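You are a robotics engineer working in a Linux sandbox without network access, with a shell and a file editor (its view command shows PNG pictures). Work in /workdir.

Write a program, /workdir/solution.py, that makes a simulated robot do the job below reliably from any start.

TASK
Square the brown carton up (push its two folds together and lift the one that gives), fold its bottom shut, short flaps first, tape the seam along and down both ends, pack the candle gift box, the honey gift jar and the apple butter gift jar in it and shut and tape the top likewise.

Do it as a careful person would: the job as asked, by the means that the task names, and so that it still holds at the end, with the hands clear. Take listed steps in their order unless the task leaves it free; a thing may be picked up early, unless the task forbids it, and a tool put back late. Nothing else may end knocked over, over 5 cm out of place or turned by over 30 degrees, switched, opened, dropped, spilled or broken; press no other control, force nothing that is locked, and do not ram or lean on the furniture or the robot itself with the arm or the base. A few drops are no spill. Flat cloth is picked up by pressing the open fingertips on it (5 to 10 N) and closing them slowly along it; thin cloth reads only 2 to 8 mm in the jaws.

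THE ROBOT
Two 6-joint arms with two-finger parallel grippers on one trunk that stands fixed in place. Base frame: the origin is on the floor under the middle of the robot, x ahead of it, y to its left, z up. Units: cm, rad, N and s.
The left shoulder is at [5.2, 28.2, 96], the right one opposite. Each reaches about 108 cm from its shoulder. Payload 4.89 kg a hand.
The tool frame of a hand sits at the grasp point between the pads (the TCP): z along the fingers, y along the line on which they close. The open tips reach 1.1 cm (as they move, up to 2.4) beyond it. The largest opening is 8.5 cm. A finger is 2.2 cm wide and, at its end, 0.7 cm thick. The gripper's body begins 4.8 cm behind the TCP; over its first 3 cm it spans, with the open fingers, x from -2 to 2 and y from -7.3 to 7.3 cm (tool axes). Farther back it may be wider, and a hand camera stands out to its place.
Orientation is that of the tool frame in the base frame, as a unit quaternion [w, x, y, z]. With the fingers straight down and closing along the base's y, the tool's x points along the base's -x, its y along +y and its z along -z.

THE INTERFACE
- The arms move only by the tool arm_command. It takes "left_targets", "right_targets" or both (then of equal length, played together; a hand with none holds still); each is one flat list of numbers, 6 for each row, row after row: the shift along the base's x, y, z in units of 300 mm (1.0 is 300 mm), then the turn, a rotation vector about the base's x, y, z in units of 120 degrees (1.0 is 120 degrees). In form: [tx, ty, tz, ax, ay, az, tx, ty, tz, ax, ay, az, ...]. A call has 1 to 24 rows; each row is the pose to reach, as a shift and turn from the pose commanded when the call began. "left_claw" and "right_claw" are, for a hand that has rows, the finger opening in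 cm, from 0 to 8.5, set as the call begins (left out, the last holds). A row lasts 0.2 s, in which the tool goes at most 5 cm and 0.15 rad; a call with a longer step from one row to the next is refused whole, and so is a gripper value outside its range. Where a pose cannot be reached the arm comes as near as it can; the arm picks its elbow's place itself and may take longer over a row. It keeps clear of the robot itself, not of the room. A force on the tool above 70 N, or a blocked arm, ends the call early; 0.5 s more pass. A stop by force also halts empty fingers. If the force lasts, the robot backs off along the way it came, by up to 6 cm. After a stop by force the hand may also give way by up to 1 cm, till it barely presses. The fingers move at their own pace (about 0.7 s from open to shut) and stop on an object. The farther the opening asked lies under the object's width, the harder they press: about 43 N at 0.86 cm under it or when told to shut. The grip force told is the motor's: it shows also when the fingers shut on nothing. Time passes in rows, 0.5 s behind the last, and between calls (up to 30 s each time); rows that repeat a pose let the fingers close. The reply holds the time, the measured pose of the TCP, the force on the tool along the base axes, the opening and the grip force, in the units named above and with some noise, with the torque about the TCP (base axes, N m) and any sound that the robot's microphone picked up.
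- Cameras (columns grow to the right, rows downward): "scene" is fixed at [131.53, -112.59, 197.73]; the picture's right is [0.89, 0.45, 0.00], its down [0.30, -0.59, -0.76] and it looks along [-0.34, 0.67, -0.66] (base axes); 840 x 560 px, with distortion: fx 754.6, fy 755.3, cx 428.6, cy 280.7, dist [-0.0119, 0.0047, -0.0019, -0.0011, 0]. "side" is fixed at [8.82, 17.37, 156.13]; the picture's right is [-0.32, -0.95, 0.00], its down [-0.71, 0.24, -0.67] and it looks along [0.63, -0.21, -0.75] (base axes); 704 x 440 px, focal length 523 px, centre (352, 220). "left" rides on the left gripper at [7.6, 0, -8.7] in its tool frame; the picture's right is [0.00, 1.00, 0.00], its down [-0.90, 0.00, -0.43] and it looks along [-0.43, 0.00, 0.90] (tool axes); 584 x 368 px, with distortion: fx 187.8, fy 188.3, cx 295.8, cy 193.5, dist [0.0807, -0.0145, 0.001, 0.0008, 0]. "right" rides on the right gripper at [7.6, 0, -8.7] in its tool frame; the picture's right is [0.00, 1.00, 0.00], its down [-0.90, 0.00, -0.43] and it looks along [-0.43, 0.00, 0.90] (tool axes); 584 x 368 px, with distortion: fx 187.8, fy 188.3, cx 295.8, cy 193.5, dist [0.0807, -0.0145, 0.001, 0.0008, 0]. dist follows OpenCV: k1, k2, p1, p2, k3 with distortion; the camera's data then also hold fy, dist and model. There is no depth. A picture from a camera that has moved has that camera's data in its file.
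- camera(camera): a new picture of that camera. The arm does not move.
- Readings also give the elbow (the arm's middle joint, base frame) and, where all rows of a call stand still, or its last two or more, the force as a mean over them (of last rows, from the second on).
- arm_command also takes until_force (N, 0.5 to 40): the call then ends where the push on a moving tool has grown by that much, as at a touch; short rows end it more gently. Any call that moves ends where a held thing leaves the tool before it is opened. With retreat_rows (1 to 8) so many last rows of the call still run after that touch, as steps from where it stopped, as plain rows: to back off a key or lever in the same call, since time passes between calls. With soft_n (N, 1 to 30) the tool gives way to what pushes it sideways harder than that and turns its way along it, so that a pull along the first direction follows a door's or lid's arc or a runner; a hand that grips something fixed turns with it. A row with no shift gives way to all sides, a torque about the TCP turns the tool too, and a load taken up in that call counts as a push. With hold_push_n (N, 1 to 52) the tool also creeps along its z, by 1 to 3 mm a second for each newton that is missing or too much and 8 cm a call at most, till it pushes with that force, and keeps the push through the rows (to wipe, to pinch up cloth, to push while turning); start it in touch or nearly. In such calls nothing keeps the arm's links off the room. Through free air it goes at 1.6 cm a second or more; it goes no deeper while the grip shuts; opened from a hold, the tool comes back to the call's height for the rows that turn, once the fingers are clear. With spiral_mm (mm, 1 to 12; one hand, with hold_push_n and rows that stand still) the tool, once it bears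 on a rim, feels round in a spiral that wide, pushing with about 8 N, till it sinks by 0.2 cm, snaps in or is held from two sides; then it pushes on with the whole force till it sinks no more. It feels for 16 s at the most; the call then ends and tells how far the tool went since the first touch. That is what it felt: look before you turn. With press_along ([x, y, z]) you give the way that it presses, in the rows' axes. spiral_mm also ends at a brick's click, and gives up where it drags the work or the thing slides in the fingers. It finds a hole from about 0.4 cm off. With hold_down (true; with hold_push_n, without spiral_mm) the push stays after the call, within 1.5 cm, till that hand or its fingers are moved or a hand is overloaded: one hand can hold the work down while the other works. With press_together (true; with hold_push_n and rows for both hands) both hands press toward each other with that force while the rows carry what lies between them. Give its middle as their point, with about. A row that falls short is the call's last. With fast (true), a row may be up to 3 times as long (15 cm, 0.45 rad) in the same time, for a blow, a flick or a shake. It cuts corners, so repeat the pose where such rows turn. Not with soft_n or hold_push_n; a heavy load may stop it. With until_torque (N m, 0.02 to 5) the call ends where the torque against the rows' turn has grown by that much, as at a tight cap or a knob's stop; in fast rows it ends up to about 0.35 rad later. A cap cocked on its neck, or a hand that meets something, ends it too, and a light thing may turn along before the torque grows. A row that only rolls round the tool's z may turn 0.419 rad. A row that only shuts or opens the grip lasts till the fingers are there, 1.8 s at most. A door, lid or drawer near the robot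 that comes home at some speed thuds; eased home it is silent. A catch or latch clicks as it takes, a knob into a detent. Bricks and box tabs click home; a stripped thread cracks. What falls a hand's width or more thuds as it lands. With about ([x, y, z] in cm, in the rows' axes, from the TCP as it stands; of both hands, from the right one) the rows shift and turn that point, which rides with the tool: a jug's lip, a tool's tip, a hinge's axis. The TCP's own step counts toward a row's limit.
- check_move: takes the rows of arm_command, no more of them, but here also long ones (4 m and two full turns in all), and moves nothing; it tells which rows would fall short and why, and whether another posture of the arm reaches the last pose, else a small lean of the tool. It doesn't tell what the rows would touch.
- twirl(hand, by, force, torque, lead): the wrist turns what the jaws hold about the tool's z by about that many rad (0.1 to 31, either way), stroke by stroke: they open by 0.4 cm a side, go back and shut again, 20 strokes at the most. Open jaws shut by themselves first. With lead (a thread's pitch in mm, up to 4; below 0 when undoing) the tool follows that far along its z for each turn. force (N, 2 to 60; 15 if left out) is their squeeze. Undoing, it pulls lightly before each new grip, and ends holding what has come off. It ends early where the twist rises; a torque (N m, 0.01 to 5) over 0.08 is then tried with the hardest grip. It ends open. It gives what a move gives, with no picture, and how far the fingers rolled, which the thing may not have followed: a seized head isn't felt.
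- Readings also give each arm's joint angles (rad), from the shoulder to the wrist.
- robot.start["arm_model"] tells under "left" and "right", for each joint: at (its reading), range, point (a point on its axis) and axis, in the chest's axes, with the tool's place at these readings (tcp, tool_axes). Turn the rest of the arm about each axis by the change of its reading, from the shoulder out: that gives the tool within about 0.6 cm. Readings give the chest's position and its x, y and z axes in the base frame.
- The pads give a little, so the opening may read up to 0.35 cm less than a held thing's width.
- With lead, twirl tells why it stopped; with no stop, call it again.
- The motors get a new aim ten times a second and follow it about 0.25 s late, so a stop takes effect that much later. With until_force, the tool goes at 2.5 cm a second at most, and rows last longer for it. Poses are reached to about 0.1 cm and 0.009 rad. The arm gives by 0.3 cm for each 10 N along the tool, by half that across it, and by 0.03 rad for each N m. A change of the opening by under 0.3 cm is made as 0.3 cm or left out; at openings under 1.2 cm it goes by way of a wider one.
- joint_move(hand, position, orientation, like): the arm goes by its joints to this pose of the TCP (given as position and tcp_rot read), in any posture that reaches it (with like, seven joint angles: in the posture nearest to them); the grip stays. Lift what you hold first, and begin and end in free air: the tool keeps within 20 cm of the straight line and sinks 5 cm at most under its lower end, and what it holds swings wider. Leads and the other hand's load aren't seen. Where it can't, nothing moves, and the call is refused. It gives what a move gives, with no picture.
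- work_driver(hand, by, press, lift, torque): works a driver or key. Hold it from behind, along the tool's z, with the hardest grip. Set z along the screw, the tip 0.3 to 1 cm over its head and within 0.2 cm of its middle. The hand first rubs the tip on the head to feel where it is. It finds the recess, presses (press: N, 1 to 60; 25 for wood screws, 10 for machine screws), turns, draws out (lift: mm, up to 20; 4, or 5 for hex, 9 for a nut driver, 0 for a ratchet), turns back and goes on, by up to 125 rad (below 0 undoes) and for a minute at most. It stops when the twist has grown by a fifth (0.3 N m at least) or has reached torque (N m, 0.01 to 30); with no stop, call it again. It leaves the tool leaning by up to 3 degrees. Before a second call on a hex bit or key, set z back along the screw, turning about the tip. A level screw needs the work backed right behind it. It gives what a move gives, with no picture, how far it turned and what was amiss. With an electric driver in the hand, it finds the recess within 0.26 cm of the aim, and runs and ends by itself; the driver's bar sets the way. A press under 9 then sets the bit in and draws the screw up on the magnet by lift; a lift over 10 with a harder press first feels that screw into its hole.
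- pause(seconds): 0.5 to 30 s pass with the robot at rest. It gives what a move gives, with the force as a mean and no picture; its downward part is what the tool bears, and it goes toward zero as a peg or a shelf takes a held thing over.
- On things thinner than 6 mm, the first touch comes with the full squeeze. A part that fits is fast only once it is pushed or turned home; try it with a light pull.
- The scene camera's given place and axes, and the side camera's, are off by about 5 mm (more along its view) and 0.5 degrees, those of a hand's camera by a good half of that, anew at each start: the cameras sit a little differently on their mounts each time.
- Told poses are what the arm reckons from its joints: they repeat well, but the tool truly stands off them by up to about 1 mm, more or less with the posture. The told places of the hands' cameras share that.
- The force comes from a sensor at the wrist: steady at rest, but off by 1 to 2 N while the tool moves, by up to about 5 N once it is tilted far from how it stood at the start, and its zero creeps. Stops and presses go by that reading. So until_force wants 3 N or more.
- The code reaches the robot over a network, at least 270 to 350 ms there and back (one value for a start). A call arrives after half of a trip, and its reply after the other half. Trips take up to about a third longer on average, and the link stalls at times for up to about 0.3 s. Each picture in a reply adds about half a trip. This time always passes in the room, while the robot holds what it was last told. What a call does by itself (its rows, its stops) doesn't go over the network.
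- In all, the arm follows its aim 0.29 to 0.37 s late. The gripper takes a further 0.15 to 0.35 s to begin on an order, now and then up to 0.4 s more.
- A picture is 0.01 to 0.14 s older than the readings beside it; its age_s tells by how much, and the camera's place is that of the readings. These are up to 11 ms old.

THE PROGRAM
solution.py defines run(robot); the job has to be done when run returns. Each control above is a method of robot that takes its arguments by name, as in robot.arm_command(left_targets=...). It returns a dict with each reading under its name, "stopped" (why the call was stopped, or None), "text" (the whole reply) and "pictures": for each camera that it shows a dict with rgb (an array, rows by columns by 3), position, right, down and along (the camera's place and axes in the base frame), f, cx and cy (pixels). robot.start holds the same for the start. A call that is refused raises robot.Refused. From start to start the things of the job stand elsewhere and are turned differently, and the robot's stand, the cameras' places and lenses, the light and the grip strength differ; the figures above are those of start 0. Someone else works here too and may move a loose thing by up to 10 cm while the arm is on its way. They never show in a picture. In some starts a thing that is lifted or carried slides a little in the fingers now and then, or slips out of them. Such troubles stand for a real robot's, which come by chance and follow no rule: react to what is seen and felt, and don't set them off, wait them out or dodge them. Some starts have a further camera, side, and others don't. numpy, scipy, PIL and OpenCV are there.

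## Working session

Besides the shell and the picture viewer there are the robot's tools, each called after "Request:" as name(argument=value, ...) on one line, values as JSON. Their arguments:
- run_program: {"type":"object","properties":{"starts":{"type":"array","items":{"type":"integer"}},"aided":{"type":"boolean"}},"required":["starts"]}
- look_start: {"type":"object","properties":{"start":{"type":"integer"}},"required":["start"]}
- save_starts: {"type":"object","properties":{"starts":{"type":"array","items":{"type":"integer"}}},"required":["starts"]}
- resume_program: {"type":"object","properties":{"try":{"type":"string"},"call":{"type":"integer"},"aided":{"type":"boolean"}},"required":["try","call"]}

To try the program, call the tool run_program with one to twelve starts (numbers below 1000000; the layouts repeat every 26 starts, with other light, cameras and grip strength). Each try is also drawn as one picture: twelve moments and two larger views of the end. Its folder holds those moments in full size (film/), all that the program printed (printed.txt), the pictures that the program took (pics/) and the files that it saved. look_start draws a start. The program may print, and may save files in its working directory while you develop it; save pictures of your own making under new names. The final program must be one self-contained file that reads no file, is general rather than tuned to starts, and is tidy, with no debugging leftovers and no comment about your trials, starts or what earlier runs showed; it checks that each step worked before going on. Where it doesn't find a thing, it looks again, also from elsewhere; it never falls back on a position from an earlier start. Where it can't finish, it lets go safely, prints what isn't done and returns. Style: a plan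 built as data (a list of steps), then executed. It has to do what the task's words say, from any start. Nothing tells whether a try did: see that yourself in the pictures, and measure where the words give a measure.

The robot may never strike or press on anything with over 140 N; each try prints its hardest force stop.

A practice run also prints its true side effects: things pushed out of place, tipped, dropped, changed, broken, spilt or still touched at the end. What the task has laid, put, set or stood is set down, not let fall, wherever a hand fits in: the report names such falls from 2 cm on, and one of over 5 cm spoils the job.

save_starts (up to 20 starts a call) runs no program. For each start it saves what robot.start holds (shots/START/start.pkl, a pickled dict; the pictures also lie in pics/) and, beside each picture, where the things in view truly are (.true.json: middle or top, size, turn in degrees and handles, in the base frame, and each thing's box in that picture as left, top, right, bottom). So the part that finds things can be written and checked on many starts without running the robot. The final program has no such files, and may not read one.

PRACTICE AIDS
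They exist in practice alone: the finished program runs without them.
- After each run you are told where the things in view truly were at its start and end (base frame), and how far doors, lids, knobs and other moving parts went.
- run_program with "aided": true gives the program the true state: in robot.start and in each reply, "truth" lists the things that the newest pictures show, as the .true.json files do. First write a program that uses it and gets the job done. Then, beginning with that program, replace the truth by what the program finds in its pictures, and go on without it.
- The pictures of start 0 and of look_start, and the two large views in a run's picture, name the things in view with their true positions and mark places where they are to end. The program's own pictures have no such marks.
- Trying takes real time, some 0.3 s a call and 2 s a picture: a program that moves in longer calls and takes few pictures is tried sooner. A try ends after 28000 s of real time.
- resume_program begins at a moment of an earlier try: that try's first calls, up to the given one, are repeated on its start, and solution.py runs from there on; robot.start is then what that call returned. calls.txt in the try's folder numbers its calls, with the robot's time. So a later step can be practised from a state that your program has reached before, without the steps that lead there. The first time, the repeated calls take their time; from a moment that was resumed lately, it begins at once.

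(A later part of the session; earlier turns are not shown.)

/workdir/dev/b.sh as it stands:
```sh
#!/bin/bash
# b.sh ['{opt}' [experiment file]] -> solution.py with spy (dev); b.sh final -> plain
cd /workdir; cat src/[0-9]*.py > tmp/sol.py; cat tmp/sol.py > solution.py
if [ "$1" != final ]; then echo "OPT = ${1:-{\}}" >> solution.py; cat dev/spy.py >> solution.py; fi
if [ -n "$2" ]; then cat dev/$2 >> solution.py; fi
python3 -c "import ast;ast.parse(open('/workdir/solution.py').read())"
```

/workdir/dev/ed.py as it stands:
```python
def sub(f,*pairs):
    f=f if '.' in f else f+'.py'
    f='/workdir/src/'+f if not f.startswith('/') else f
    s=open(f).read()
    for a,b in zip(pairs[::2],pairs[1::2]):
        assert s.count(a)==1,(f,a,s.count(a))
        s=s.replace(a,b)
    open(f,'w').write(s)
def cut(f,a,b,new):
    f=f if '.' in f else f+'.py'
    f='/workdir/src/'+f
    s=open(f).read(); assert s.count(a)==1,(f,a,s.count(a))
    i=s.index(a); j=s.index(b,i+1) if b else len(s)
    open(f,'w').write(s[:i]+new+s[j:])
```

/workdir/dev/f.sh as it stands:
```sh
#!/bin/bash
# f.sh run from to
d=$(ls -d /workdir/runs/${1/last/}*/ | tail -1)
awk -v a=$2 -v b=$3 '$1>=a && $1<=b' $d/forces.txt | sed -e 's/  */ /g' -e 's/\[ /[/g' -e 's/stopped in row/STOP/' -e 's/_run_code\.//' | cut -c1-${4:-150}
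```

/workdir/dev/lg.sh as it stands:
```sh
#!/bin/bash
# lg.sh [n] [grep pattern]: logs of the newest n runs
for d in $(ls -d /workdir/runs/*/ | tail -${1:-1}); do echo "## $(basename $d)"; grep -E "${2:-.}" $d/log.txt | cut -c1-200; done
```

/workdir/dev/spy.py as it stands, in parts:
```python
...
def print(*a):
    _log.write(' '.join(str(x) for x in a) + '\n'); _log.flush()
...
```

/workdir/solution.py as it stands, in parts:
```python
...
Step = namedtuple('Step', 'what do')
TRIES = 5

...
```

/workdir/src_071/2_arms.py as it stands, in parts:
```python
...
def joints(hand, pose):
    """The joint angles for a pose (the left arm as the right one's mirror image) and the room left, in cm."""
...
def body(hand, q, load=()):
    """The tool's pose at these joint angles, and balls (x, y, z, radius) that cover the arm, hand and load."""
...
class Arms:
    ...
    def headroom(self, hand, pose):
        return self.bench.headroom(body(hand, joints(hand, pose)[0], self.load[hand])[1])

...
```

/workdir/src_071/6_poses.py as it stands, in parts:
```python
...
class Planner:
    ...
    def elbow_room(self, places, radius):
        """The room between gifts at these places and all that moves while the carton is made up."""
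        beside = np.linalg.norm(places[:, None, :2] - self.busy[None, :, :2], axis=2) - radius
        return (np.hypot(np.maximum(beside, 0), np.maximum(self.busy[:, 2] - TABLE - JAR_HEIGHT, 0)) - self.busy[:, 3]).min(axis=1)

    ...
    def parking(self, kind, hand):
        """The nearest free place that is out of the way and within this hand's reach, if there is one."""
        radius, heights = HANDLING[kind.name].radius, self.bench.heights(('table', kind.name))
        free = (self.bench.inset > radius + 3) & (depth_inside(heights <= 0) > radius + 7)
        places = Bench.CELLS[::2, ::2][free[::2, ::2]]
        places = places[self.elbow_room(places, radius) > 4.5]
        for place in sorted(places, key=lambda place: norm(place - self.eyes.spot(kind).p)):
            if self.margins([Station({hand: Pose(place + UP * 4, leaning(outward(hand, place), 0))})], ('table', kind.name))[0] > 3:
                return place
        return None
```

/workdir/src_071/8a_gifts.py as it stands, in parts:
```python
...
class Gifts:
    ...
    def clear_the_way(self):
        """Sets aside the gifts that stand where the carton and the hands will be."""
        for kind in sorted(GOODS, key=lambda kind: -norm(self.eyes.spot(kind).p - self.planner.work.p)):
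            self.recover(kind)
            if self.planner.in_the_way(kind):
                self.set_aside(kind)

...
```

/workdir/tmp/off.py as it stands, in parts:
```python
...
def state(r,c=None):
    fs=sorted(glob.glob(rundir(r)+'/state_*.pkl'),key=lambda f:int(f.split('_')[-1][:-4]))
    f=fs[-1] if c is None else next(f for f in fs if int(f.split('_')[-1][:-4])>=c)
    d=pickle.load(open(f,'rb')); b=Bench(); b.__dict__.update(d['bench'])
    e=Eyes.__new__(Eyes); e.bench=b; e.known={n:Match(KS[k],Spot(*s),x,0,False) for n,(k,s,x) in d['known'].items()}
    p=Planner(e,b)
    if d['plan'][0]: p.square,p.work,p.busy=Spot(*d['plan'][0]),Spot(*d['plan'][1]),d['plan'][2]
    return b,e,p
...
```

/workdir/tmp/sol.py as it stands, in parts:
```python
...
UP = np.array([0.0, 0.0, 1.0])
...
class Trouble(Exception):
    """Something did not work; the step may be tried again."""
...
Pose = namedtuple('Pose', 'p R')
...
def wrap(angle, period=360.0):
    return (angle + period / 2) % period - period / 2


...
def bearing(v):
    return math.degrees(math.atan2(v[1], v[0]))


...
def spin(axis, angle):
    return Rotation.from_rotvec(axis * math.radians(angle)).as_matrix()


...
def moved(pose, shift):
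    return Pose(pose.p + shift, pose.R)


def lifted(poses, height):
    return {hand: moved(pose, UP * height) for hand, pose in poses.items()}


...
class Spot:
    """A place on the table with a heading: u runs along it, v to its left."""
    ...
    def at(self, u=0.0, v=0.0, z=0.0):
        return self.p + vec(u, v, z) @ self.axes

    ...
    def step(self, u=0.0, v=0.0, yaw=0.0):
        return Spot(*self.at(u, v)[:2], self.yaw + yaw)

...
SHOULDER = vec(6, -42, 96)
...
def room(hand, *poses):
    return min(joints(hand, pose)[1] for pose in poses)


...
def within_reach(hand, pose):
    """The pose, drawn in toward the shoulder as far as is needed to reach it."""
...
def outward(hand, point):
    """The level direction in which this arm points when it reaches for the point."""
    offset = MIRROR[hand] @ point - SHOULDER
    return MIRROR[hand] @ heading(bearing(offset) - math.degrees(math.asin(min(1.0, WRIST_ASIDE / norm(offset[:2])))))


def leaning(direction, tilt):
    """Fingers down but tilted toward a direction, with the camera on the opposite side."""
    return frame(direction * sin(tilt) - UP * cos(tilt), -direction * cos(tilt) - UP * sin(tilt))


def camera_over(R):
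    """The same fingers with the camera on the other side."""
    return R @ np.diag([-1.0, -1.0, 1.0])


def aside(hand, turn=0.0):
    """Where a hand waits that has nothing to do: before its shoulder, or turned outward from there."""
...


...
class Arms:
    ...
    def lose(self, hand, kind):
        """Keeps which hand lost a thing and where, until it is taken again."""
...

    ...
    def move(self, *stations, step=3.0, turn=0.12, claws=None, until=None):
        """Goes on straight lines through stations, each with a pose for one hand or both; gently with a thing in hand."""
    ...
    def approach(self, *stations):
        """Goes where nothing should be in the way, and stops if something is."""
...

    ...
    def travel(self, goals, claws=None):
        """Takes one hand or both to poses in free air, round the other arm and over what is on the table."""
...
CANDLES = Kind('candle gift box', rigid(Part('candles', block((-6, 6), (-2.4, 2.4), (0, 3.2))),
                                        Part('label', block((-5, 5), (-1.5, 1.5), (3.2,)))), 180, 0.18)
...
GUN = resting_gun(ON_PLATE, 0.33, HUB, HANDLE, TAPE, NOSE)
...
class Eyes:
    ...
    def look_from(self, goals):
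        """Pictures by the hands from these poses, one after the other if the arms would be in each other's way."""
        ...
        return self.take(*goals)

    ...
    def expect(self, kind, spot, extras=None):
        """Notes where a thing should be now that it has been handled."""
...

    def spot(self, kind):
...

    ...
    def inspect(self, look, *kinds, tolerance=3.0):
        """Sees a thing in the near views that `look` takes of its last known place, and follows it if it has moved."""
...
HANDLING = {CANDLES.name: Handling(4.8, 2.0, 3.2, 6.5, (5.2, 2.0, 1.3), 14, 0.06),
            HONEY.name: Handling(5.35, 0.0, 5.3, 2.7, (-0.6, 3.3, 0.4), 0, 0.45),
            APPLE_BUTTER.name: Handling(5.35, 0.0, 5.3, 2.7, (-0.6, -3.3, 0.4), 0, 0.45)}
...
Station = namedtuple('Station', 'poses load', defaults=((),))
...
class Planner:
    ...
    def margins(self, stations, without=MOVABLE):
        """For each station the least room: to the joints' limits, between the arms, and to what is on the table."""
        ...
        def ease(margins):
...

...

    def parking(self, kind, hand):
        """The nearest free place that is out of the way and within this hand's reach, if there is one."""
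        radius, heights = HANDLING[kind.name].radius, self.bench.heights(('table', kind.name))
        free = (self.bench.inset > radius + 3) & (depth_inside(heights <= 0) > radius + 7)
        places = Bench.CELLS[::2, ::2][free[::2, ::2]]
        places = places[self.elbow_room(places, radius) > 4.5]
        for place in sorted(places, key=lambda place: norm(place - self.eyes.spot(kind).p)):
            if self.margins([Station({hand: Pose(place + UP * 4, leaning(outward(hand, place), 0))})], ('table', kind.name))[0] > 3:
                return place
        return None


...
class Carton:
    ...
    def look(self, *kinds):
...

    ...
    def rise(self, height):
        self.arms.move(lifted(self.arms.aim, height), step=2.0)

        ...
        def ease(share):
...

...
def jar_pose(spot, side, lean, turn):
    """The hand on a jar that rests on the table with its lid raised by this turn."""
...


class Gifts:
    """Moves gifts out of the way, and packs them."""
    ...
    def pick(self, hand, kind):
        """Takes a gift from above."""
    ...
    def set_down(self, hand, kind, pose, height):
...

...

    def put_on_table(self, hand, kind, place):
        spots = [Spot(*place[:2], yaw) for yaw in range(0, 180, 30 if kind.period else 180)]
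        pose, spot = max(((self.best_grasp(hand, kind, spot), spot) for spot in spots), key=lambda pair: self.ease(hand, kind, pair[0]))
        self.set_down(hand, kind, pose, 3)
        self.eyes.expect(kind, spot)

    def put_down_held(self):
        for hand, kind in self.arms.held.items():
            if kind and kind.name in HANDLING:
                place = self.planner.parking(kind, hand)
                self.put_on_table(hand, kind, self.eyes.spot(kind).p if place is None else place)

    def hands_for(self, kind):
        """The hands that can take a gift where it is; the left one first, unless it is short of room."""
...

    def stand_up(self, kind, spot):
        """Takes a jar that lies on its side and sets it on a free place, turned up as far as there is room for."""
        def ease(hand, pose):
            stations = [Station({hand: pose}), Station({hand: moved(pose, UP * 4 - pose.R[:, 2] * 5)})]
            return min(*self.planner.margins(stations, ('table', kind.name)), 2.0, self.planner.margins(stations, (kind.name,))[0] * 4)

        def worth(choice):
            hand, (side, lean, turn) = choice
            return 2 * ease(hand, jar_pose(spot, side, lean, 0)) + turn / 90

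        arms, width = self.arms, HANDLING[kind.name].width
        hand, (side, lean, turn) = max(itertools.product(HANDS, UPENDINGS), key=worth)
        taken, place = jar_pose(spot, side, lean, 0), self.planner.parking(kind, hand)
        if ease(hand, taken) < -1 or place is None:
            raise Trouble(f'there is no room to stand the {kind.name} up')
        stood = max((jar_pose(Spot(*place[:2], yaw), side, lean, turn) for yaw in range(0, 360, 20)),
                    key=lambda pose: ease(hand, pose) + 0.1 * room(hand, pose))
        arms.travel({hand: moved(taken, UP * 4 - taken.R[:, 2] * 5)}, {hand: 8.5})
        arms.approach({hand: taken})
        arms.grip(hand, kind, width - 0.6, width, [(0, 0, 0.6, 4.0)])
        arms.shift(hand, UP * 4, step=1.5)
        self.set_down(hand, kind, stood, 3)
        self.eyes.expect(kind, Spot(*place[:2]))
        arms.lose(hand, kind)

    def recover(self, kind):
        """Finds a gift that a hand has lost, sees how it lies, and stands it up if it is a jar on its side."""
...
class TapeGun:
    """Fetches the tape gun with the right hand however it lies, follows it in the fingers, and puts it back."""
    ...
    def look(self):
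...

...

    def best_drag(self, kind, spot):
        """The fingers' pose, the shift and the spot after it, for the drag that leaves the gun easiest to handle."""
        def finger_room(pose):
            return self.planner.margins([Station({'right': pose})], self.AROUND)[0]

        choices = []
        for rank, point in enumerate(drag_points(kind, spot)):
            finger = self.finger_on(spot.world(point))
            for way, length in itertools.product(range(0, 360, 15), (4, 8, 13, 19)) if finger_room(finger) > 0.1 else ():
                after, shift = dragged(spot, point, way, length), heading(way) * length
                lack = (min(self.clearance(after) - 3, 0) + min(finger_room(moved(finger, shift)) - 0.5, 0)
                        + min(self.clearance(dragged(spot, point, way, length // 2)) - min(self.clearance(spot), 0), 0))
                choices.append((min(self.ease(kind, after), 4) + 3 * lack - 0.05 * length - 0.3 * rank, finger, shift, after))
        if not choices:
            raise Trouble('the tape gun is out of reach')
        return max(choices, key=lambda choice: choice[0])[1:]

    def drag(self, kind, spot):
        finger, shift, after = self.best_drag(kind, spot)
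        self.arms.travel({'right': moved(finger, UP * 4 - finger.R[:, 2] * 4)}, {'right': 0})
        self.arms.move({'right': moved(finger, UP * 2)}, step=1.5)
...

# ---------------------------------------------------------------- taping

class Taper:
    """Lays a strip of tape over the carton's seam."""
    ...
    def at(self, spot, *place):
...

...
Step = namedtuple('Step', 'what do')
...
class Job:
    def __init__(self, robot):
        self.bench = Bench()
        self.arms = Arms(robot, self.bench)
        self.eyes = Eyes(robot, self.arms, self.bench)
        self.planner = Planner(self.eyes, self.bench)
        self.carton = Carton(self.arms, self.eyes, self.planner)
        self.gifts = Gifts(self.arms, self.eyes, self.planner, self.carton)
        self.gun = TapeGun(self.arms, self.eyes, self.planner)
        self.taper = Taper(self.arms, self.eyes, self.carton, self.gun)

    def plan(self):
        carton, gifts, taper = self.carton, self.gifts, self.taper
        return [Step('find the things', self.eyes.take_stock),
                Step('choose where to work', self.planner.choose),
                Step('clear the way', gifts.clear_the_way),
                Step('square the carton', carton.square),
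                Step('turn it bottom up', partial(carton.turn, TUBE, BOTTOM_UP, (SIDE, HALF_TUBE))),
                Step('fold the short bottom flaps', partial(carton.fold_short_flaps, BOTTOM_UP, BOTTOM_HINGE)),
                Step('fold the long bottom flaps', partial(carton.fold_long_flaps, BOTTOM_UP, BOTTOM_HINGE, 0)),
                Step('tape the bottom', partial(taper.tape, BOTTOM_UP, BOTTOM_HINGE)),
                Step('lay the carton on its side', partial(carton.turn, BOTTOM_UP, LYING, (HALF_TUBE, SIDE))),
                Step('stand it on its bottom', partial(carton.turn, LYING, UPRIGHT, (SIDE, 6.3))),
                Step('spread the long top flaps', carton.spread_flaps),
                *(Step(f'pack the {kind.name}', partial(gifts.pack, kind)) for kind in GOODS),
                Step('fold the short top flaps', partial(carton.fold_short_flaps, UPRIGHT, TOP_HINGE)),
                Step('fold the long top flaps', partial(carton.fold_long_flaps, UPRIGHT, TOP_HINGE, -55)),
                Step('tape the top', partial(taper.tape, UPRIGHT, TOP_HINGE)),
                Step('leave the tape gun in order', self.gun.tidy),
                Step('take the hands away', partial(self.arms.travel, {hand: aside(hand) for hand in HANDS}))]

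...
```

```bash
cd /workdir/dev; python3 - <<'E'
from ed import *
sub('7_carton','''        self.arms.move(lifted(self.arms.aim, height), step=2.0)''',
'''        self.arms.move({hand: within_reach(hand, pose) for hand, pose in lifted(self.arms.aim, height).items()}, step=2.0)''')
cut('6_poses','''    def parking(self, kind, hand):''','''        radius, heights =''','''    def parkings(self, kind, hand):
        """The free places that are out of the way and within this hand's reach, the nearest first."""
''')
sub('6_poses','''                return place
        return None
''','''                yield place
''')
sub('8a_gifts','''    def put_on_table(self, hand, kind, place):
        spots = [Spot(*place[:2], yaw) for yaw in range(0, 180, 30 if kind.period else 180)]
''','''    def put_on_table(self, hand, kind, place, yaws=range(0, 180, 30)):
        spots = [Spot(*place[:2], yaw) for yaw in (yaws if kind.period else [0])]
''','''                place = self.planner.parking(kind, hand)
                self.put_on_table(hand, kind, self.eyes.spot(kind).p if place is None else place)
''','''                self.put_on_table(hand, kind, next(self.planner.parkings(kind, hand), self.eyes.spot(kind).p))
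''','''taken, place = jar_pose(spot, side, lean, 0), self.planner.parking(kind, hand)''','''taken, place = jar_pose(spot, side, lean, 0), next(self.planner.parkings(kind, hand), None)''',
'''            place = self.planner.parking(kind, hand)
            if place is not None:
''','''            place = next(self.planner.parkings(kind, hand), None)
            if place is not None:
''')
sub('8b_gun','''    def best_drag(self, kind, spot):
        """The fingers' pose, the shift and the spot after it, for the drag that leaves the gun easiest to handle."""
''','''    def best_drag(self, kind, spot):
        """The fingers' pose, the shift and the spot after it, for the drag that leaves the gun easiest to handle, if any."""
''','''        if not choices:
            raise Trouble('the tape gun is out of reach')
        return max(choices, key=lambda choice: choice[0])[1:]

    def drag(self, kind, spot):
        finger, shift, after = self.best_drag(kind, spot)
''','''        return max(choices, key=lambda choice: choice[0], default=())[1:]

    def drag(self, kind, spot):
        best = self.best_drag(kind, spot)
        if not best:
            raise Trouble('the tape gun is out of reach')
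        finger, shift, after = best
''','''# ---------------------------------------------------------------- taping
''','''# ---------------------------------------------------------------- reaching a gun that lies too far away

def rake_grip(box):
    """The right hand low on the near end of the candle box, so that the box lengthens the fingers."""
    return Pose(box.at(-4.6, 0, 2.2), camera_over(leaning(box.u, 62)))


def pointing(place, turn=0.0):
    return Spot(*place[:2], bearing(outward('right', place)) + turn)


def rake_pose(gun):
    """The hand bearing with the box's far lower edge across the end of the gun's handle."""
    line = pointing(gun.at(-4.3), -9)
    box, dip = line.step(-5), spin(line.v, 9)
    grip, edge = rake_grip(box), box.at(6)
    return Pose(edge + UP * 3.6 + dip @ (grip.p - edge), dip @ grip.R)


class Rake:
    """Swings the gun's handle toward the robot with the candle box, if the fingers alone cannot get at the gun."""

    def __init__(self, arms, eyes, planner, gifts, gun):
        self.arms, self.eyes, self.planner, self.gifts, self.gun = arms, eyes, planner, gifts, gun

    def needed(self, gun):
        return self.gun.ease(GUN, gun) <= 1 and not self.gun.best_drag(GUN, gun)

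    def suits(self, box):
        grip = rake_grip(box)
        stations = [Station({'right': pose}) for pose in (grip, moved(grip, UP * 8))]
        return self.planner.margins(stations, ('table', CANDLES.name)).min() > 2

    def take(self):
        """Lays the box so that it points away from the right shoulder, and takes it by its end. Tells the grip."""
        arms, gifts, width = self.arms, self.gifts, HANDLING[CANDLES.name].width
        gifts.recover(CANDLES)
        hand = gifts.hands_for(CANDLES)[0]
        box = next(filter(self.suits, map(pointing, self.planner.parkings(CANDLES, hand))), None)
        if box is None:
            raise Trouble('there is no place to take the candle box by its end')
        gifts.pick(hand, CANDLES)
        gifts.put_on_table(hand, CANDLES, box.p, [box.yaw])
        arms.travel({'left': aside('left', 40)})
        seen = self.eyes.inspect(lambda _: self.eyes.look_from({'right': moved(rake_grip(box), UP * 8 - box.u * 4)}), CANDLES).spot
        grip = rake_grip(Spot(*seen.p[:2], box.yaw + wrap(seen.yaw - box.yaw, 180)))
        arms.approach({'right': grip})
        arms.grip('right', CANDLES, width - 0.45, width, [(*(seen.at(u, 0, 1.6) - grip.p) @ grip.R, 3.0) for u in (-3, 3)])
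        arms.shift('right', UP * 8)
        return grip

    def swing(self, gun):
        sense = np.sign((gun.p - SHOULDER) @ gun.v)
        track = [gun.step(11, 0, sense * angle).step(-11) for angle in range(0, 41, 5)]
        self.arms.travel({'right': within_reach('right', moved(rake_pose(gun), UP * 7))})
        self.arms.move({'right': moved(rake_pose(gun), UP * 2.5)}, step=1.0)
        self.arms.move(*({'right': rake_pose(spot)} for spot in track), step=0.4)
        self.arms.shift('right', UP * 6)
        self.eyes.expect(GUN, track[-1])

    def fetch(self):
        if self.needed(self.eyes.spot(GUN)) and self.needed(self.gun.look().spot):
            if room('right', rake_pose(self.eyes.spot(GUN))) < 0:
                raise Trouble('the tape gun is out of reach')
            grip = self.take()
            try:
                self.swing(self.eyes.spot(GUN))
            finally:
                if self.arms.held['right']:
                    self.gifts.set_down('right', CANDLES, grip, 4)
            self.arms.lose('right', CANDLES)
            self.gifts.recover(CANDLES)
            if self.needed(self.gun.look().spot):
                raise Trouble('the tape gun has not come within reach')


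# ---------------------------------------------------------------- taping
''')
sub('9_plan','''        self.taper = Taper(''','''        self.rake = Rake(self.arms, self.eyes, self.planner, self.gifts, self.gun)
        self.taper = Taper(''','''                Step('square the carton',''','''                Step('bring the tape gun within reach', self.rake.fetch),
                Step('square the carton',''')
E
cd /workdir; dev/b.sh; cd tmp; cat > t37.py <<'E'
from off import *
b,e,p=state('071_start51',62)
class A: pass
g=TapeGun(A(),e,p); gf=Gifts(A(),e,p,None); r=Rake(A(),e,p,gf,g)
for sp in (e.spot(GUN),Spot(122.2,-41.3,78),Spot(122.8,-41.2,80)):
    t=time.time(); print(r.needed(sp),time.time()-t, room('right',rake_pose(sp)),room('right',moved(rake_pose(sp),UP*2.5)),rake_pose(sp).p)
    sense = np.sign((sp.p - SHOULDER) @ sp.v)
    tr=[sp.step(11, 0, sense * angle).step(-11) for angle in range(0, 41, 10)]
    print([(s.at(-5)[:2].round(1),round(s.yaw),r.needed(s)) for s in tr])
for hand in gf.hands_for(CANDLES):
    box = next(filter(r.suits, map(pointing, p.parkings(CANDLES, hand))), None)
    print(hand, box and (box.p,box.yaw))
sp=Spot(122.8,-41.2,80)
import sol
for turn in (-20,-14,-9,0,9,14,20):
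    line = pointing(sp.at(-4.3), turn)
    box, dip = line.step(-5), spin(line.v, 9)
    grip, edge = rake_grip(box), box.at(6)
    print(turn,room('right',Pose(edge + UP * 3.6 + dip @ (grip.p - edge), dip @ grip.R)))
E
python3 t37.py
```

```text
True 0.056435585021972656 0.3906637641971571 0.5962315052421445 [112.34603635 -42.78157783  81.43111968]
[(array([120.9, -46.2]), 79, True), (array([118.2, -45.4]), 69, True), (array([115.7, -44.2]), 59, True), (array([113.5, -42.5]), 49, False), (array([111.6, -40.5]), 39, False)]
True 0.04813027381896973 0.13889641054252877 0.34383087039203986 [112.59878771 -42.77534832  81.43111968]
[(array([121.2, -46.2]), 78, True), (array([118.5, -45.4]), 68, True), (array([116. , -44.1]), 58, True), (array([113.8, -42.4]), 48, False), (array([111.9, -40.4]), 38, False)]
True 0.04417157173156738 -0.6010749492426015 -0.39797936751217833 [113.34187092 -42.71757552  81.43111968]
[(array([121.9, -46.1]), 80, True), (array([119.2, -45.4]), 70, True), (array([116.7, -44.2]), 60, True), (array([114.4, -42.6]), 50, False), (array([112.5, -40.7]), 40, False)]
left None
-20 -2.792329402003361
-14 -1.4822764325826938
-9 -0.6010749492426015
0 -2.2898163397448323
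9 0.7586098134853074
14 0.6060668391725841
20 0.12538568785058146
```

```bash
cd /workdir/dev; python3 - <<'E'
from ed import *
sub('8b_gun','''def pointing(place, turn=0.0):
    return Spot(*place[:2], bearing(outward('right', place)) + turn)
''','''def pointing(place):
    """Heading away from the right shoulder, and a little aside, to keep the wrist off the end of its range."""
    return Spot(*place[:2], bearing(outward('right', place)) + 11)
''','pointing(gun.at(-4.3), -9)','pointing(gun.at(-4.3))')
E
cd /workdir; dev/b.sh; cd tmp; sed -i '/^import sol/,$d' t37.py; python3 t37.py | grep -v array
```

```text
True 0.057236671447753906 1.6012300809732483 1.6012300809732483 [111.93590727 -45.9241257   81.43111968]
True 0.05217885971069336 1.4778648680873516 1.5982966757615569 [112.1899459  -45.91806392  81.43111968]
True 0.07172584533691406 0.7252078417532033 0.9306353862860846 [112.93793296 -45.86092518  81.43111968]
left None
```

```bash
cd /workdir/tmp; cat >> t37.py <<'E'
pl=list(p.parkings(CANDLES,'left')); print(len(pl))
res=[]
for x in pl:
    box=pointing(x); grip=rake_grip(box)
    bl=body('right',joints('right',grip)[0])[1]
    res.append((round(min(room('right',grip),b.headroom(bl,('table',CANDLES.name))),1),x[:2],round(room('right',grip),1),round(b.headroom(bl,('table',CANDLES.name)),1)))
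res.sort(key=lambda r:-r[0]); print(res[:5]); print({k:m.spot.p[:2].round() for k,m in e.known.items()})
b,e,p=state('071_start51',10)
b,e,p=state('071_start51',11); print({k:m.spot.p[:2].round() for k,m in e.known.items()})
g=TapeGun(A(),e,p); gf=Gifts(A(),e,p,None); r=Rake(A(),e,p,gf,g)
E
python3 t37.py | tail -4; ls ../runs/071_start51/state*
```

```text
64
[(np.float64(0.8), array([80., 28.]), np.float64(0.8), 1.2), (np.float64(0.8), array([80., 30.]), np.float64(0.8), 1.2), (np.float64(0.7), array([82., 34.]), np.float64(0.7), 1.0), (0.4, array([78., 26.]), np.float64(0.8), 0.4), (0.4, array([78., 28.]), np.float64(0.8), 0.4)]
{'carton': array([ 86., -20.]), 'tape gun': array([122., -41.]), 'candle gift box': array([80., 24.]), 'honey gift jar': array([40., 16.]), 'apple butter gift jar': array([62., 22.])}
{'carton': array([ 86., -20.]), 'tape gun': array([122., -41.]), 'candle gift box': array([82., 16.]), 'honey gift jar': array([63., -3.]), 'apple butter gift jar': array([66.,  6.])}
../runs/071_start51/state_0.pkl
../runs/071_start51/state_110.pkl
../runs/071_start51/state_12.pkl
../runs/071_start51/state_120.pkl
../runs/071_start51/state_129.pkl
../runs/071_start51/state_62.pkl
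../runs/071_start51/state_97.pkl
```

```bash
cd /workdir/dev; python3 - <<'E'
from ed import *
sub('6_poses','''    def parkings(self, kind, hand):
        """The free places that are out of the way and within this hand's reach, the nearest first."""
''','''    def parkings(self, kind, hand, off_the_way=4.5):
        """The free places that are this far out of the way and within the hand's reach, the nearest first."""
''','places = places[self.elbow_room(places, radius) > 4.5]','places = places[self.elbow_room(places, radius) > off_the_way]')
sub('8b_gun','self.planner.parkings(CANDLES, hand))), None)','self.planner.parkings(CANDLES, hand, -math.inf))), None)',
"return self.planner.margins(stations, ('table', CANDLES.name)).min() > 2","return self.planner.margins(stations, ('table', CANDLES.name)).min() > 1.2",
'''            self.gifts.recover(CANDLES)
            if self.needed(self.gun.look().spot):
                raise Trouble('the tape gun has not come within reach')
''','''            if self.needed(self.gun.look().spot):
                raise Trouble('the tape gun has not come within reach')
        self.gifts.clear_the_way()
''')
E
cd /workdir; dev/b.sh; cd tmp; sed -i '/^pl=list/,$d; s/p.parkings(CANDLES, hand)/p.parkings(CANDLES, hand,-99)/' t37.py; python3 t37.py | tail -1; cd ..; dev/b.sh "{'resume':('071_start51',62),'state':12}"; grep -n "^== " runs/071_start51/log.txt | head -5
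```

```text
left (array([66.,  6., 74.]), 39.61641167842529)
1:== find the things call 0 t 0
8:== choose where to work call 12 t 12
10:== clear the way call 12 t 12
17:== square the carton call 62 t 128
22:== turn it bottom up call 97 t 231
```

```bash
cd /workdir; dev/b.sh "{'until':'turn it bottom up'}"
```

```text
(no output)
```

Request:
run_program(starts=[51], aided=true)

```text
start 51: the program ran to its end; ended at 827 s after 328 calls; force stops 0; side effects: none; picture: runs/073_start51/film.png
truly, at the start (base frame, cm): brown carton middle [82.4, -13.8, 74.2], turned -56.0 degrees; candle gift box middle [82.5, 15.8, 75.6], turned -37.0 degrees; brown carton inside top [78.3, -16.5, 81.8], turned -56.0 degrees; honey gift jar middle [63.2, -3.2, 77.0], turned -34.0 degrees; apple butter gift jar middle [66.0, 6.6, 77.0], turned -51.0 degrees; brown carton back bottom flap middle [83.1, -31.4, 75.1], turned to 0.0 degrees (shut 90.0, open 0.0); brown carton right bottom flap middle [85.4, -34.1, 74.4], turned to -0.0 degrees (shut 90.0, open 0.0); brown carton front bottom flap middle [74.6, -19.0, 74.2], turned to 0.0 degrees (shut 90.0, open 0.0); brown carton left bottom flap middle [73.0, -15.9, 74.8], turned to 0.0 degrees (shut 90.0, open 0.0); brown carton back wall middle [90.8, -26.1, 75.1], turned to 178.0 degrees (shut 90.0, open 0.0)
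truly, at the end (base frame, cm): brown carton middle [82.4, -13.8, 74.2], turned -56.0 degrees; candle gift box middle [66.3, 6.5, 75.6], turned 40.0 degrees; brown carton inside top [78.3, -16.5, 81.8], turned -56.0 degrees; honey gift jar middle [40.3, 15.9, 77.0], turned -35.0 degrees; apple butter gift jar middle [62.4, 22.0, 77.0], turned -91.0 degrees; red tape gun middle [122.0, -32.0, 76.9], turned 75.0 degrees; brown carton right top flap middle [100.2, -24.0, 74.4], turned to -0.0 degrees (shut 90.0, open 0.0); brown carton back top flap middle [98.6, -20.9, 75.1], turned to 0.0 degrees (shut 90.0, open 0.0); brown carton right wall middle [92.8, -29.1, 74.4], turned to 2.0 degrees (shut 90.0, open 0.0); brown carton back wall middle [90.8, -26.1, 75.1], turned to 178.0 degrees (shut 90.0, open 0.0); brown carton right bottom flap middle [85.4, -34.1, 74.4], turned to -0.0 degrees (shut 90.0, open 0.0); brown carton back bottom flap middle [83.1, -31.4, 75.1], turned to 0.0 degrees (shut 90.0, open 0.0); brown carton front top flap middle [90.1, -8.5, 74.2], turned to 0.0 degrees (shut 90.0, open 0.0)
truly, parts that move: brown carton back bottom flap turns from 90 (shut) to 0 (open) degrees: 0 at the start, 0 to 0 on the way, 0 at the end; brown carton right bottom flap turns from 90 (shut) to 0 (open) degrees: -0 at the start, -0 to -0 on the way, -0 at the end; brown carton front bottom flap turns from 90 (shut) to 0 (open) degrees: 0 at the start, 0 to 0 on the way, 0 at the end; brown carton left bottom flap turns from 90 (shut) to 0 (open) degrees: 0 at the start, 0 to 0 on the way, 0 at the end; brown carton back wall turns from 90 (shut) to 0 (open) degrees: 178 at the start, 178 to 178 on the way, 178 at the end; brown carton right wall turns from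 90 (shut) to 0 (open) degrees: 2 at the start, 2 to 2 on the way, 2 at the end; brown carton right top flap turns from 90 (shut) to 0 (open) degrees: -0 at the start, -0 to -0 on the way, -0 at the end; brown carton back top flap turns from 90 (shut) to 0 (open) degrees: 0 at the start, 0 to 0 on the way, 0 at the end
```

```bash
cd /workdir; dev/lg.sh 1 | sed -n '12,60p' | cut -c1-130; grep -n "swing\|fetch" $(ls -d runs/*/ | tail -1)forces.txt | sed -e 's/  */ /g' -e 's/l \[.*g[0-9]* r/r/' | cut -c1-140
```

```text
   see 16 candle 82.2 16.0 -36  s58.61 err 0.4 0.0 -0 tilt 0
   see 29 candle 80.0 24.1 -0  s57.75 err 0.4 -0.1 0 tilt 0
   see 32 apple  65.7 6.4 0  s29.37 err 0.3 0.2 0 tilt 0
   see 45 apple  62.1 22.1 0  s29.38 err 0.3 -0.1 0 tilt 0
   see 48 honey  62.8 -3.0 0  s24.77 err 0.4 -0.2 0 tilt 0
   see 62 honey  40.0 16.1 0  s26.42 err 0.3 -0.2 0 tilt 0
== bring the tape gun within reach call 62 t 121
   see 66 gun 122.2 -41.3 78  s246.12 err -0.2 0.1 2 tilt 0
   see 70 candle 80.0 24.1 -0  s57.90 err 0.4 -0.1 0 tilt 0
   see 86 candle 66.0 6.4 40  s51.07 err 0.2 -0.2 -0 tilt 0
   see 108 gun 121.8 -41.3 76  s244.59 err -0.2 -0.0 2 tilt 0
   see 112 gun 121.9 -41.3 76  s245.46 err -0.2 0.0 2 tilt 0
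bring the tape gun within reach: the tape gun has not come within reach
   see 117 gun 121.9 -41.3 76  s244.88 err -0.2 0.0 2 tilt 0
   see 123 candle 66.1 6.4 40  s108.26 err 0.0 0.0 0 tilt 0
   seek 123 candle gift box True
   see 130 candle 65.7 6.4 40  s168.35 err 0.3 -0.2 0 tilt 0
   seek 130 candle gift box True
   see 133 candle 65.7 6.1 40  s58.57 err 0.5 -0.0 0 tilt 0
bring the tape gun within reach: the candle gift box is no longer under the hand
   see 141 gun 121.9 -41.3 76  s245.65 err -0.2 0.0 2 tilt 0
   see 148 candle 69.9 2.5 37  s111.39 err 0.1 0.0 1 tilt 0
   seek 148 candle gift box True
   see 155 candle 69.5 2.6 38  s169.06 err 0.3 -0.3 0 tilt 0
   seek 155 candle gift box True
   see 158 candle 69.4 2.3 38  s59.21 err 0.6 -0.1 0 tilt 0
   see 174 candle 66.1 6.5 40  s51.89 err 0.1 -0.2 -0 tilt 0
   see 196 gun 121.8 -41.3 76  s245.37 err -0.3 0.0 2 tilt 0
   see 200 gun 121.8 -41.3 76  s249.14 err -0.3 0.0 2 tilt 0
bring the tape gun within reach: the tape gun has not come within reach
   see 205 gun 121.8 -41.2 76  s246.80 err -0.3 0.0 2 tilt 0
   see 211 candle 66.2 6.4 40  s109.89 err 0.1 -0.0 0 tilt 0
   seek 211 candle gift box True
   see 218 candle 65.9 6.5 40  s169.31 err 0.3 -0.3 0 tilt 0
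   seek 218 candle gift box True
   see 221 candle 65.9 6.2 40  s59.38 err 0.6 -0.0 0 tilt 0
   see 237 candle 66.1 6.4 40  s51.36 err 0.2 -0.2 0 tilt 0
   see 259 gun 121.7 -41.3 76  s247.85 err -0.2 0.0 2 tilt 0
   see 263 gun 121.8 -41.2 76  s249.57 err -0.3 0.1 2 tilt 0
bring the tape gun within reach: the tape gun has not come within reach
   see 268 gun 121.8 -41.2 76  s248.70 err -0.3 0.1 2 tilt 0
   see 275 candle 66.2 6.4 40  s110.65 err 0.1 0.0 0 tilt 0
   seek 275 candle gift box True
   see 282 candle 65.8 6.5 40  s168.66 err 0.4 -0.3 0 tilt 0
   seek 282 candle gift box True
   see 285 candle 65.8 6.2 40  s59.71 err 0.6 -0.1 0 tilt 0
   see 301 candle 66.2 6.5 40  s51.39 err 0.1 -0.2 0 tilt 0
   see 323 gun 121.3 -41.2 74  s247.83 err -0.3 0.0 2 tilt 0
   see 327 gun 121.4 -41.3 74  s252.56 err -0.3 0.2 2 tilt 0
61:89 197 fetch.take r [-10. 4.6 10.2] F[ 0 3 -1] w4.8 g23 
62:90 202 swing.travel r [-0.4 10.1 21.7] F[-1 3 0] w4.8 g23 
63:91 208 swing.travel r [24.4 16.1 21.6] F[-1 3 -1] w4.8 g23 
64:92 214 swing.travel r [50.1 10.9 21.8] F[-1 3 -1] w4.8 g23 
65:93 218 swing.travel r [60.1 4.9 14.3] F[ 0 3 -1] w4.8 g22 
66:94 220 fetch.swing r [60. 4.8 10. ] F[-1 3 -1] w4.8 g22 
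67:95 226 fetch.swing r [54.9 2.6 7.5] F[ 0 3 -1] w4.8 g22 
68:96 230 fetch.swing r [50.1 2.2 7.5] F[-1 2 -1] w4.8 g23 
69:97 232 fetch.swing r [50.1 2.2 13.4] F[-1 3 -2] w4.8 g23 
121:177 418 fetch.take r [-10. 4.7 10.2] F[-1 3 0] w4.8 g24 
122:178 424 swing.travel r [11.3 13.9 12.5] F[-1 3 0] w4.8 g23 
123:179 429 swing.travel r [37. 14.4 12.7] F[-1 3 -1] w4.8 g24 
124:180 435 swing.travel r [59.7 4.6 14.4] F[-1 3 -1] w4.8 g24 
125:181 436 swing.travel r [59.7 4.6 14.4] F[-1 3 -1] w4.8 g23 
126:182 439 fetch.swing r [59.7 4.6 10. ] F[-1 3 0] w4.8 g23 
127:183 444 fetch.swing r [54.5 2.5 7.4] F[ 0 3 -1] w4.8 g23 
128:184 448 fetch.swing r [49.8 2.3 7.5] F[-1 3 -1] w4.8 g24 
129:185 450 fetch.swing r [49.7 2.3 13.5] F[-1 3 -1] w4.8 g24 
167:240 583 fetch.take r [-9.9 4.7 10.2] F[ 0 3 -1] w4.8 g22 
168:241 589 swing.travel r [11.3 13.8 12.5] F[-1 3 0] w4.8 g23 
169:242 595 swing.travel r [37. 14.3 12.8] F[-1 3 -1] w4.8 g23 
170:243 601 swing.travel r [59.6 4.6 14.4] F[-1 3 -2] w4.8 g22 
171:244 602 swing.travel r [59.6 4.6 14.4] F[-1 3 -1] w4.8 g22 
172:245 604 fetch.swing r [59.5 4.5 10. ] F[ 0 3 -1] w4.8 g22 
173:246 610 fetch.swing r [54.4 2.5 7.5] F[ 0 3 -1] w4.8 g22 
174:247 614 fetch.swing r [49.6 2.3 7.5] F[ 0 3 -1] w4.8 g22 
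175:248 616 fetch.swing r [49.5 2.3 13.5] F[-1 3 -1] w4.8 g22 
214:304 750 fetch.take r [-10. 4.7 10.2] F[-1 3 -1] w4.8 g21 
215:305 756 swing.travel r [11.2 13.8 12.6] F[-1 4 -1] w4.8 g20 
216:306 762 swing.travel r [36.9 14.2 12.9] F[-1 4 -1] w4.8 g20 
217:307 767 swing.travel r [59.5 4.5 14.5] F[-1 3 -2] w4.8 g21 
218:308 769 swing.travel r [59.6 4.5 14.5] F[-1 3 -2] w4.8 g20 
219:309 771 fetch.swing r [59.5 4.4 9.9] F[-1 3 -1] w4.8 g20 
220:310 776 fetch.swing r [54.4 2.4 7.4] F[ 0 3 -2] w4.8 g20 
221:311 780 fetch.swing r [49.6 2.1 7.4] F[ 0 3 -2] w4.8 g20 
222:312 782 fetch.swing r [49.6 2.2 13.4] F[-1 3 -2] w4.8 g20 
```

View /workdir/runs/073_start51/film.png

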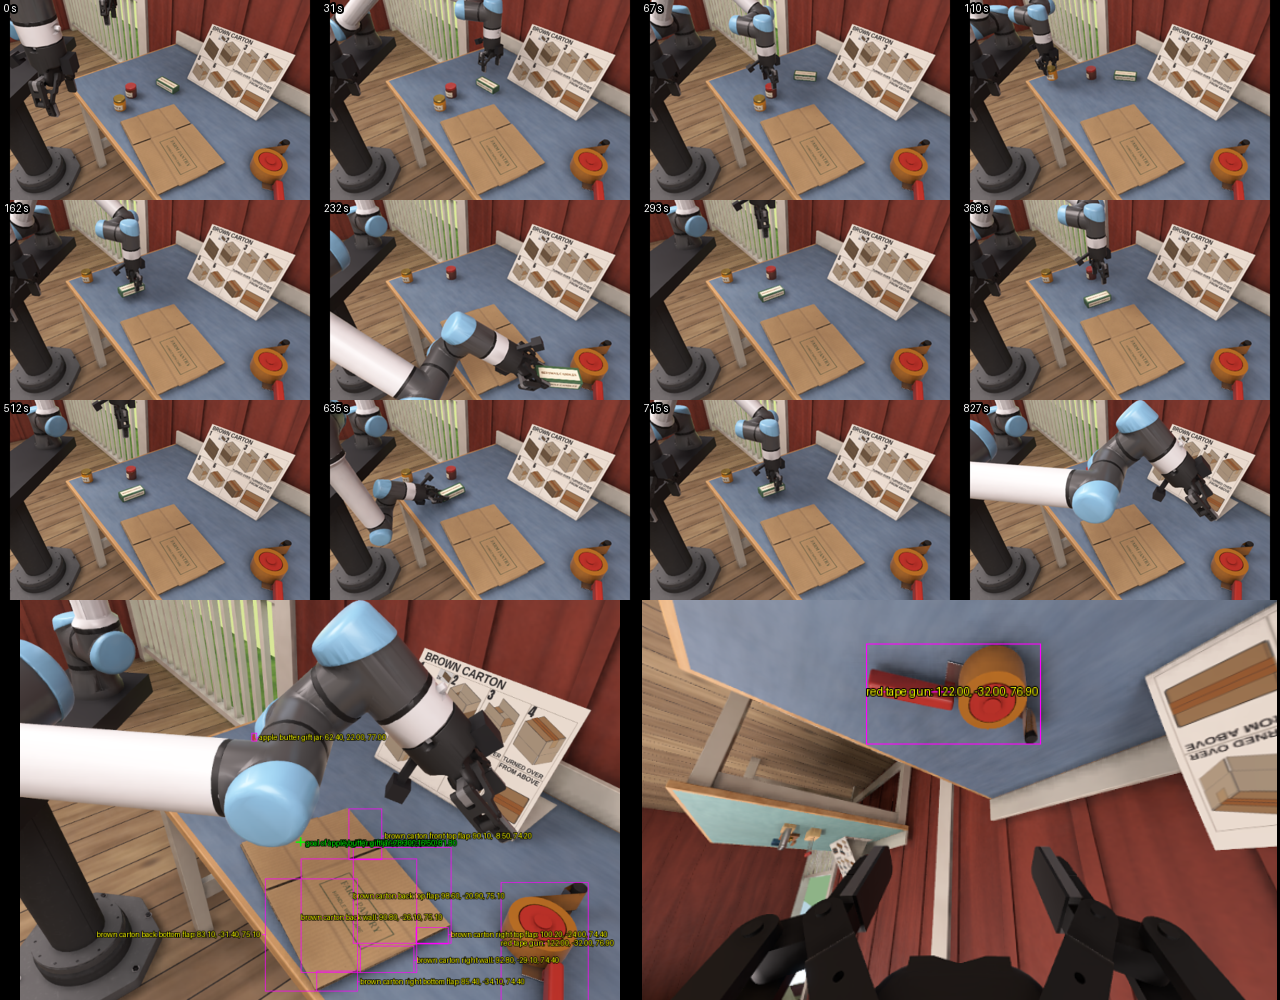

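```bash
cd /workdir; dev/f.sh 073 86 103 | sed -e 's/l \[.*g[0-9]* r/r/'; ls runs/073_start51/
```

```text
87 192 take.approach r [-9.9 4.7 2.2] F[-1 3 1] w8.5 g0 
88 194 take.grip r [-9.9 4.6 2.2] F[-1 3 2] w4.8 g23 
89 197 fetch.take r [-10. 4.6 10.2] F[0 3 -1] w4.8 g23 
90 202 swing.travel r [-0.4 10.1 21.7] F[-1 3 0] w4.8 g23 
91 208 swing.travel r [24.4 16.1 21.6] F[-1 3 -1] w4.8 g23 
92 214 swing.travel r [50.1 10.9 21.8] F[-1 3 -1] w4.8 g23 
93 218 swing.travel r [60.1 4.9 14.3] F[0 3 -1] w4.8 g22 
94 220 fetch.swing r [60. 4.8 10. ] F[-1 3 -1] w4.8 g22 
95 226 fetch.swing r [54.9 2.6 7.5] F[0 3 -1] w4.8 g22 
96 230 fetch.swing r [50.1 2.2 7.5] F[-1 2 -1] w4.8 g23 
97 232 fetch.swing r [50.1 2.2 13.4] F[-1 3 -2] w4.8 g23 
98 238 set_down.travel r [24.5 10. 13.1] F[0 3 -1] w4.8 g23 
99 244 set_down.travel r [-2.7 7.3 13.6] F[0 3 -1] w4.8 g23 
100 248 set_down.travel r [-10.1 4.6 6.2] F[0 3 0] w4.8 g22 
101 251 set_down.lower r [-10. 4.6 2.5] F[0 4 2] w4.8 g22 STOP 10 (right hand): the force on the tool change
102 253 lower.release r [-10. 4.6 2.5] F[0 3 1] w5.7 g0 
103 255 set_down.lower r [-10. 4.5 11.2] F[0 3 0] w5.7 g0 
calls.txt
film
film.png
forces.txt
log.txt
pics
printed.txt
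solution.py
state_0.pkl
state_12.pkl
state_62.pkl
truth.jsonl
```

```bash
cd /workdir/dev; python3 - <<'E'
from ed import *
cut('8b_gun','def rake_pose(gun):','class Rake:','''def rake_pose(gun, gap=0.0):
    """The hand bearing with the side of the box's far end against the end of the gun's handle."""
    box = pointing(gun.at(-6.2, -1)).step(-5.5, -2.4 - gap)
    grip, edge, dip = rake_grip(box), box.at(6), spin(box.v, 9)
    return Pose(edge + UP * 1.5 + dip @ (grip.p - edge), dip @ grip.R)


''')
cut('8b_gun','    def suits(self, box):','    def take(self):\n        """Lays','''    def suits(self, box):
        stations = [Station({'right': moved(rake_grip(box), UP * height)}) for height in (0, 8)]
        return min(self.planner.margins(stations, without).min() - least
                   for without, least in (((CANDLES.name,), 0.1), (('table', CANDLES.name), 1.2))) > 0

''')
cut('8b_gun','    def swing(self, gun):',"        self.arms.shift('right', UP * 6)\n        self.eyes.expect(GUN, track","""    def swing(self, gun):
        track = [gun.step(11.7 + angle / 10, 0, -angle).step(-11) for angle in range(0, 46, 5)]
        self.arms.travel({'right': moved(rake_pose(gun, 1.5), UP * 7)})
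        self.arms.approach({'right': rake_pose(gun, 1.5)})
        self.arms.move(*({'right': rake_pose(spot)} for spot in track), {'right': rake_pose(track[-1], 2)}, step=0.4)
""")
sub('8b_gun',"room('right', rake_pose(self.eyes.spot(GUN))) < 0:","room('right', rake_pose(self.eyes.spot(GUN), 1.5)) < 0:")
E
cd /workdir; dev/b.sh; cd tmp; python3 t37.py | cut -c1-250; sed -n '/^class Rake/,/^# ---/p' ../src/8b_gun.py | sed -n '8,50p' | grep -n "swing" 
```

```text
True 0.05912613868713379 1.0590456480770598 1.329891598284334 [112.1074401  -50.24149176  79.33111968]
[(array([120.9, -46.2]), 79, True), (array([118.2, -45.4]), 69, True), (array([115.7, -44.2]), 59, True), (array([113.5, -42.5]), 49, False), (array([111.6, -40.5]), 39, False)]
True 0.07538533210754395 0.8302045301475971 1.100287955309085 [112.33521628 -50.24274151  79.33111968]
[(array([121.2, -46.2]), 78, True), (array([118.5, -45.4]), 68, True), (array([116. , -44.1]), 58, True), (array([113.8, -42.4]), 48, False), (array([111.9, -40.4]), 38, False)]
True 0.05332541465759277 0.008168760182130086 0.27554815208587513 [113.15951212 -50.16831295  79.33111968]
[(array([121.9, -46.1]), 80, True), (array([119.2, -45.4]), 70, True), (array([116.7, -44.2]), 60, True), (array([114.4, -42.6]), 50, False), (array([112.5, -40.7]), 40, False)]
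left (array([66.,  6., 74.]), 39.61641167842529)
26:    def swing(self, gun):
40:                self.swing(self.eyes.spot(GUN))
```

```bash
cd /workdir; sed -i 's/\.step(-5\.5, -2\.4 - gap)/.step(-5.9, -2.4 - gap)/' src/8b_gun.py; dev/b.sh "{'until':'square the carton'}"; sed -i "s/^TRIES = 5/TRIES = 2/" solution.py
```

```text
(no output)
```

Request:
run_program(starts=[51], aided=true)

```text
start 51: the program ran to its end; ended at 510 s after 204 calls; force stops 0; side effects: none; picture: runs/074_start51/film.png
truly, at the start (base frame, cm): brown carton middle [82.4, -13.8, 74.2], turned -56.0 degrees; candle gift box middle [82.5, 15.8, 75.6], turned -37.0 degrees; brown carton inside top [78.3, -16.5, 81.8], turned -56.0 degrees; honey gift jar middle [63.2, -3.2, 77.0], turned -34.0 degrees; apple butter gift jar middle [66.0, 6.6, 77.0], turned -51.0 degrees; brown carton back bottom flap middle [83.1, -31.4, 75.1], turned to 0.0 degrees (shut 90.0, open 0.0); brown carton right bottom flap middle [85.4, -34.1, 74.4], turned to -0.0 degrees (shut 90.0, open 0.0); brown carton front bottom flap middle [74.6, -19.0, 74.2], turned to 0.0 degrees (shut 90.0, open 0.0); brown carton left bottom flap middle [73.0, -15.9, 74.8], turned to 0.0 degrees (shut 90.0, open 0.0); brown carton back wall middle [90.8, -26.1, 75.1], turned to 178.0 degrees (shut 90.0, open 0.0)
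truly, at the end (base frame, cm): brown carton middle [82.4, -13.8, 74.2], turned -56.0 degrees; candle gift box middle [80.5, 24.1, 75.6], turned 0.0 degrees; brown carton inside top [78.3, -16.5, 81.8], turned -56.0 degrees; honey gift jar middle [40.3, 15.9, 77.0], turned -34.0 degrees; apple butter gift jar middle [62.3, 22.0, 77.0], turned -91.0 degrees; brown carton left top flap middle [87.8, -5.8, 74.8], turned to 0.0 degrees (shut 90.0, open 0.0); leaflet middle [114.0, 17.8, 87.3], turned -43.0 degrees; brown carton front top flap middle [90.1, -8.5, 74.2], turned to 0.0 degrees (shut 90.0, open 0.0); brown carton left wall middle [80.4, -10.9, 74.8], turned to 2.0 degrees (shut 90.0, open 0.0); brown carton left bottom flap middle [73.0, -15.9, 74.8], turned to 0.0 degrees (shut 90.0, open 0.0); brown carton back bottom flap middle [83.1, -31.4, 75.1], turned to 0.0 degrees (shut 90.0, open 0.0)
truly, parts that move: brown carton back bottom flap turns from 90 (shut) to 0 (open) degrees: 0 at the start, 0 to 0 on the way, 0 at the end; brown carton right bottom flap turns from 90 (shut) to 0 (open) degrees: -0 at the start, -0 to -0 on the way, -0 at the end; brown carton front bottom flap turns from 90 (shut) to 0 (open) degrees: 0 at the start, 0 to 0 on the way, 0 at the end; brown carton left bottom flap turns from 90 (shut) to 0 (open) degrees: 0 at the start, 0 to 0 on the way, 0 at the end; brown carton back wall turns from 90 (shut) to 0 (open) degrees: 178 at the start, 178 to 178 on the way, 178 at the end; brown carton right wall turns from 90 (shut) to 0 (open) degrees: 2 at the start, 2 to 2 on the way, 2 at the end; brown carton right top flap turns from 90 (shut) to 0 (open) degrees: -0 at the start, -0 to -0 on the way, -0 at the end; brown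 carton back top flap turns from 90 (shut) to 0 (open) degrees: 0 at the start, 0 to 0 on the way, 0 at the end
```

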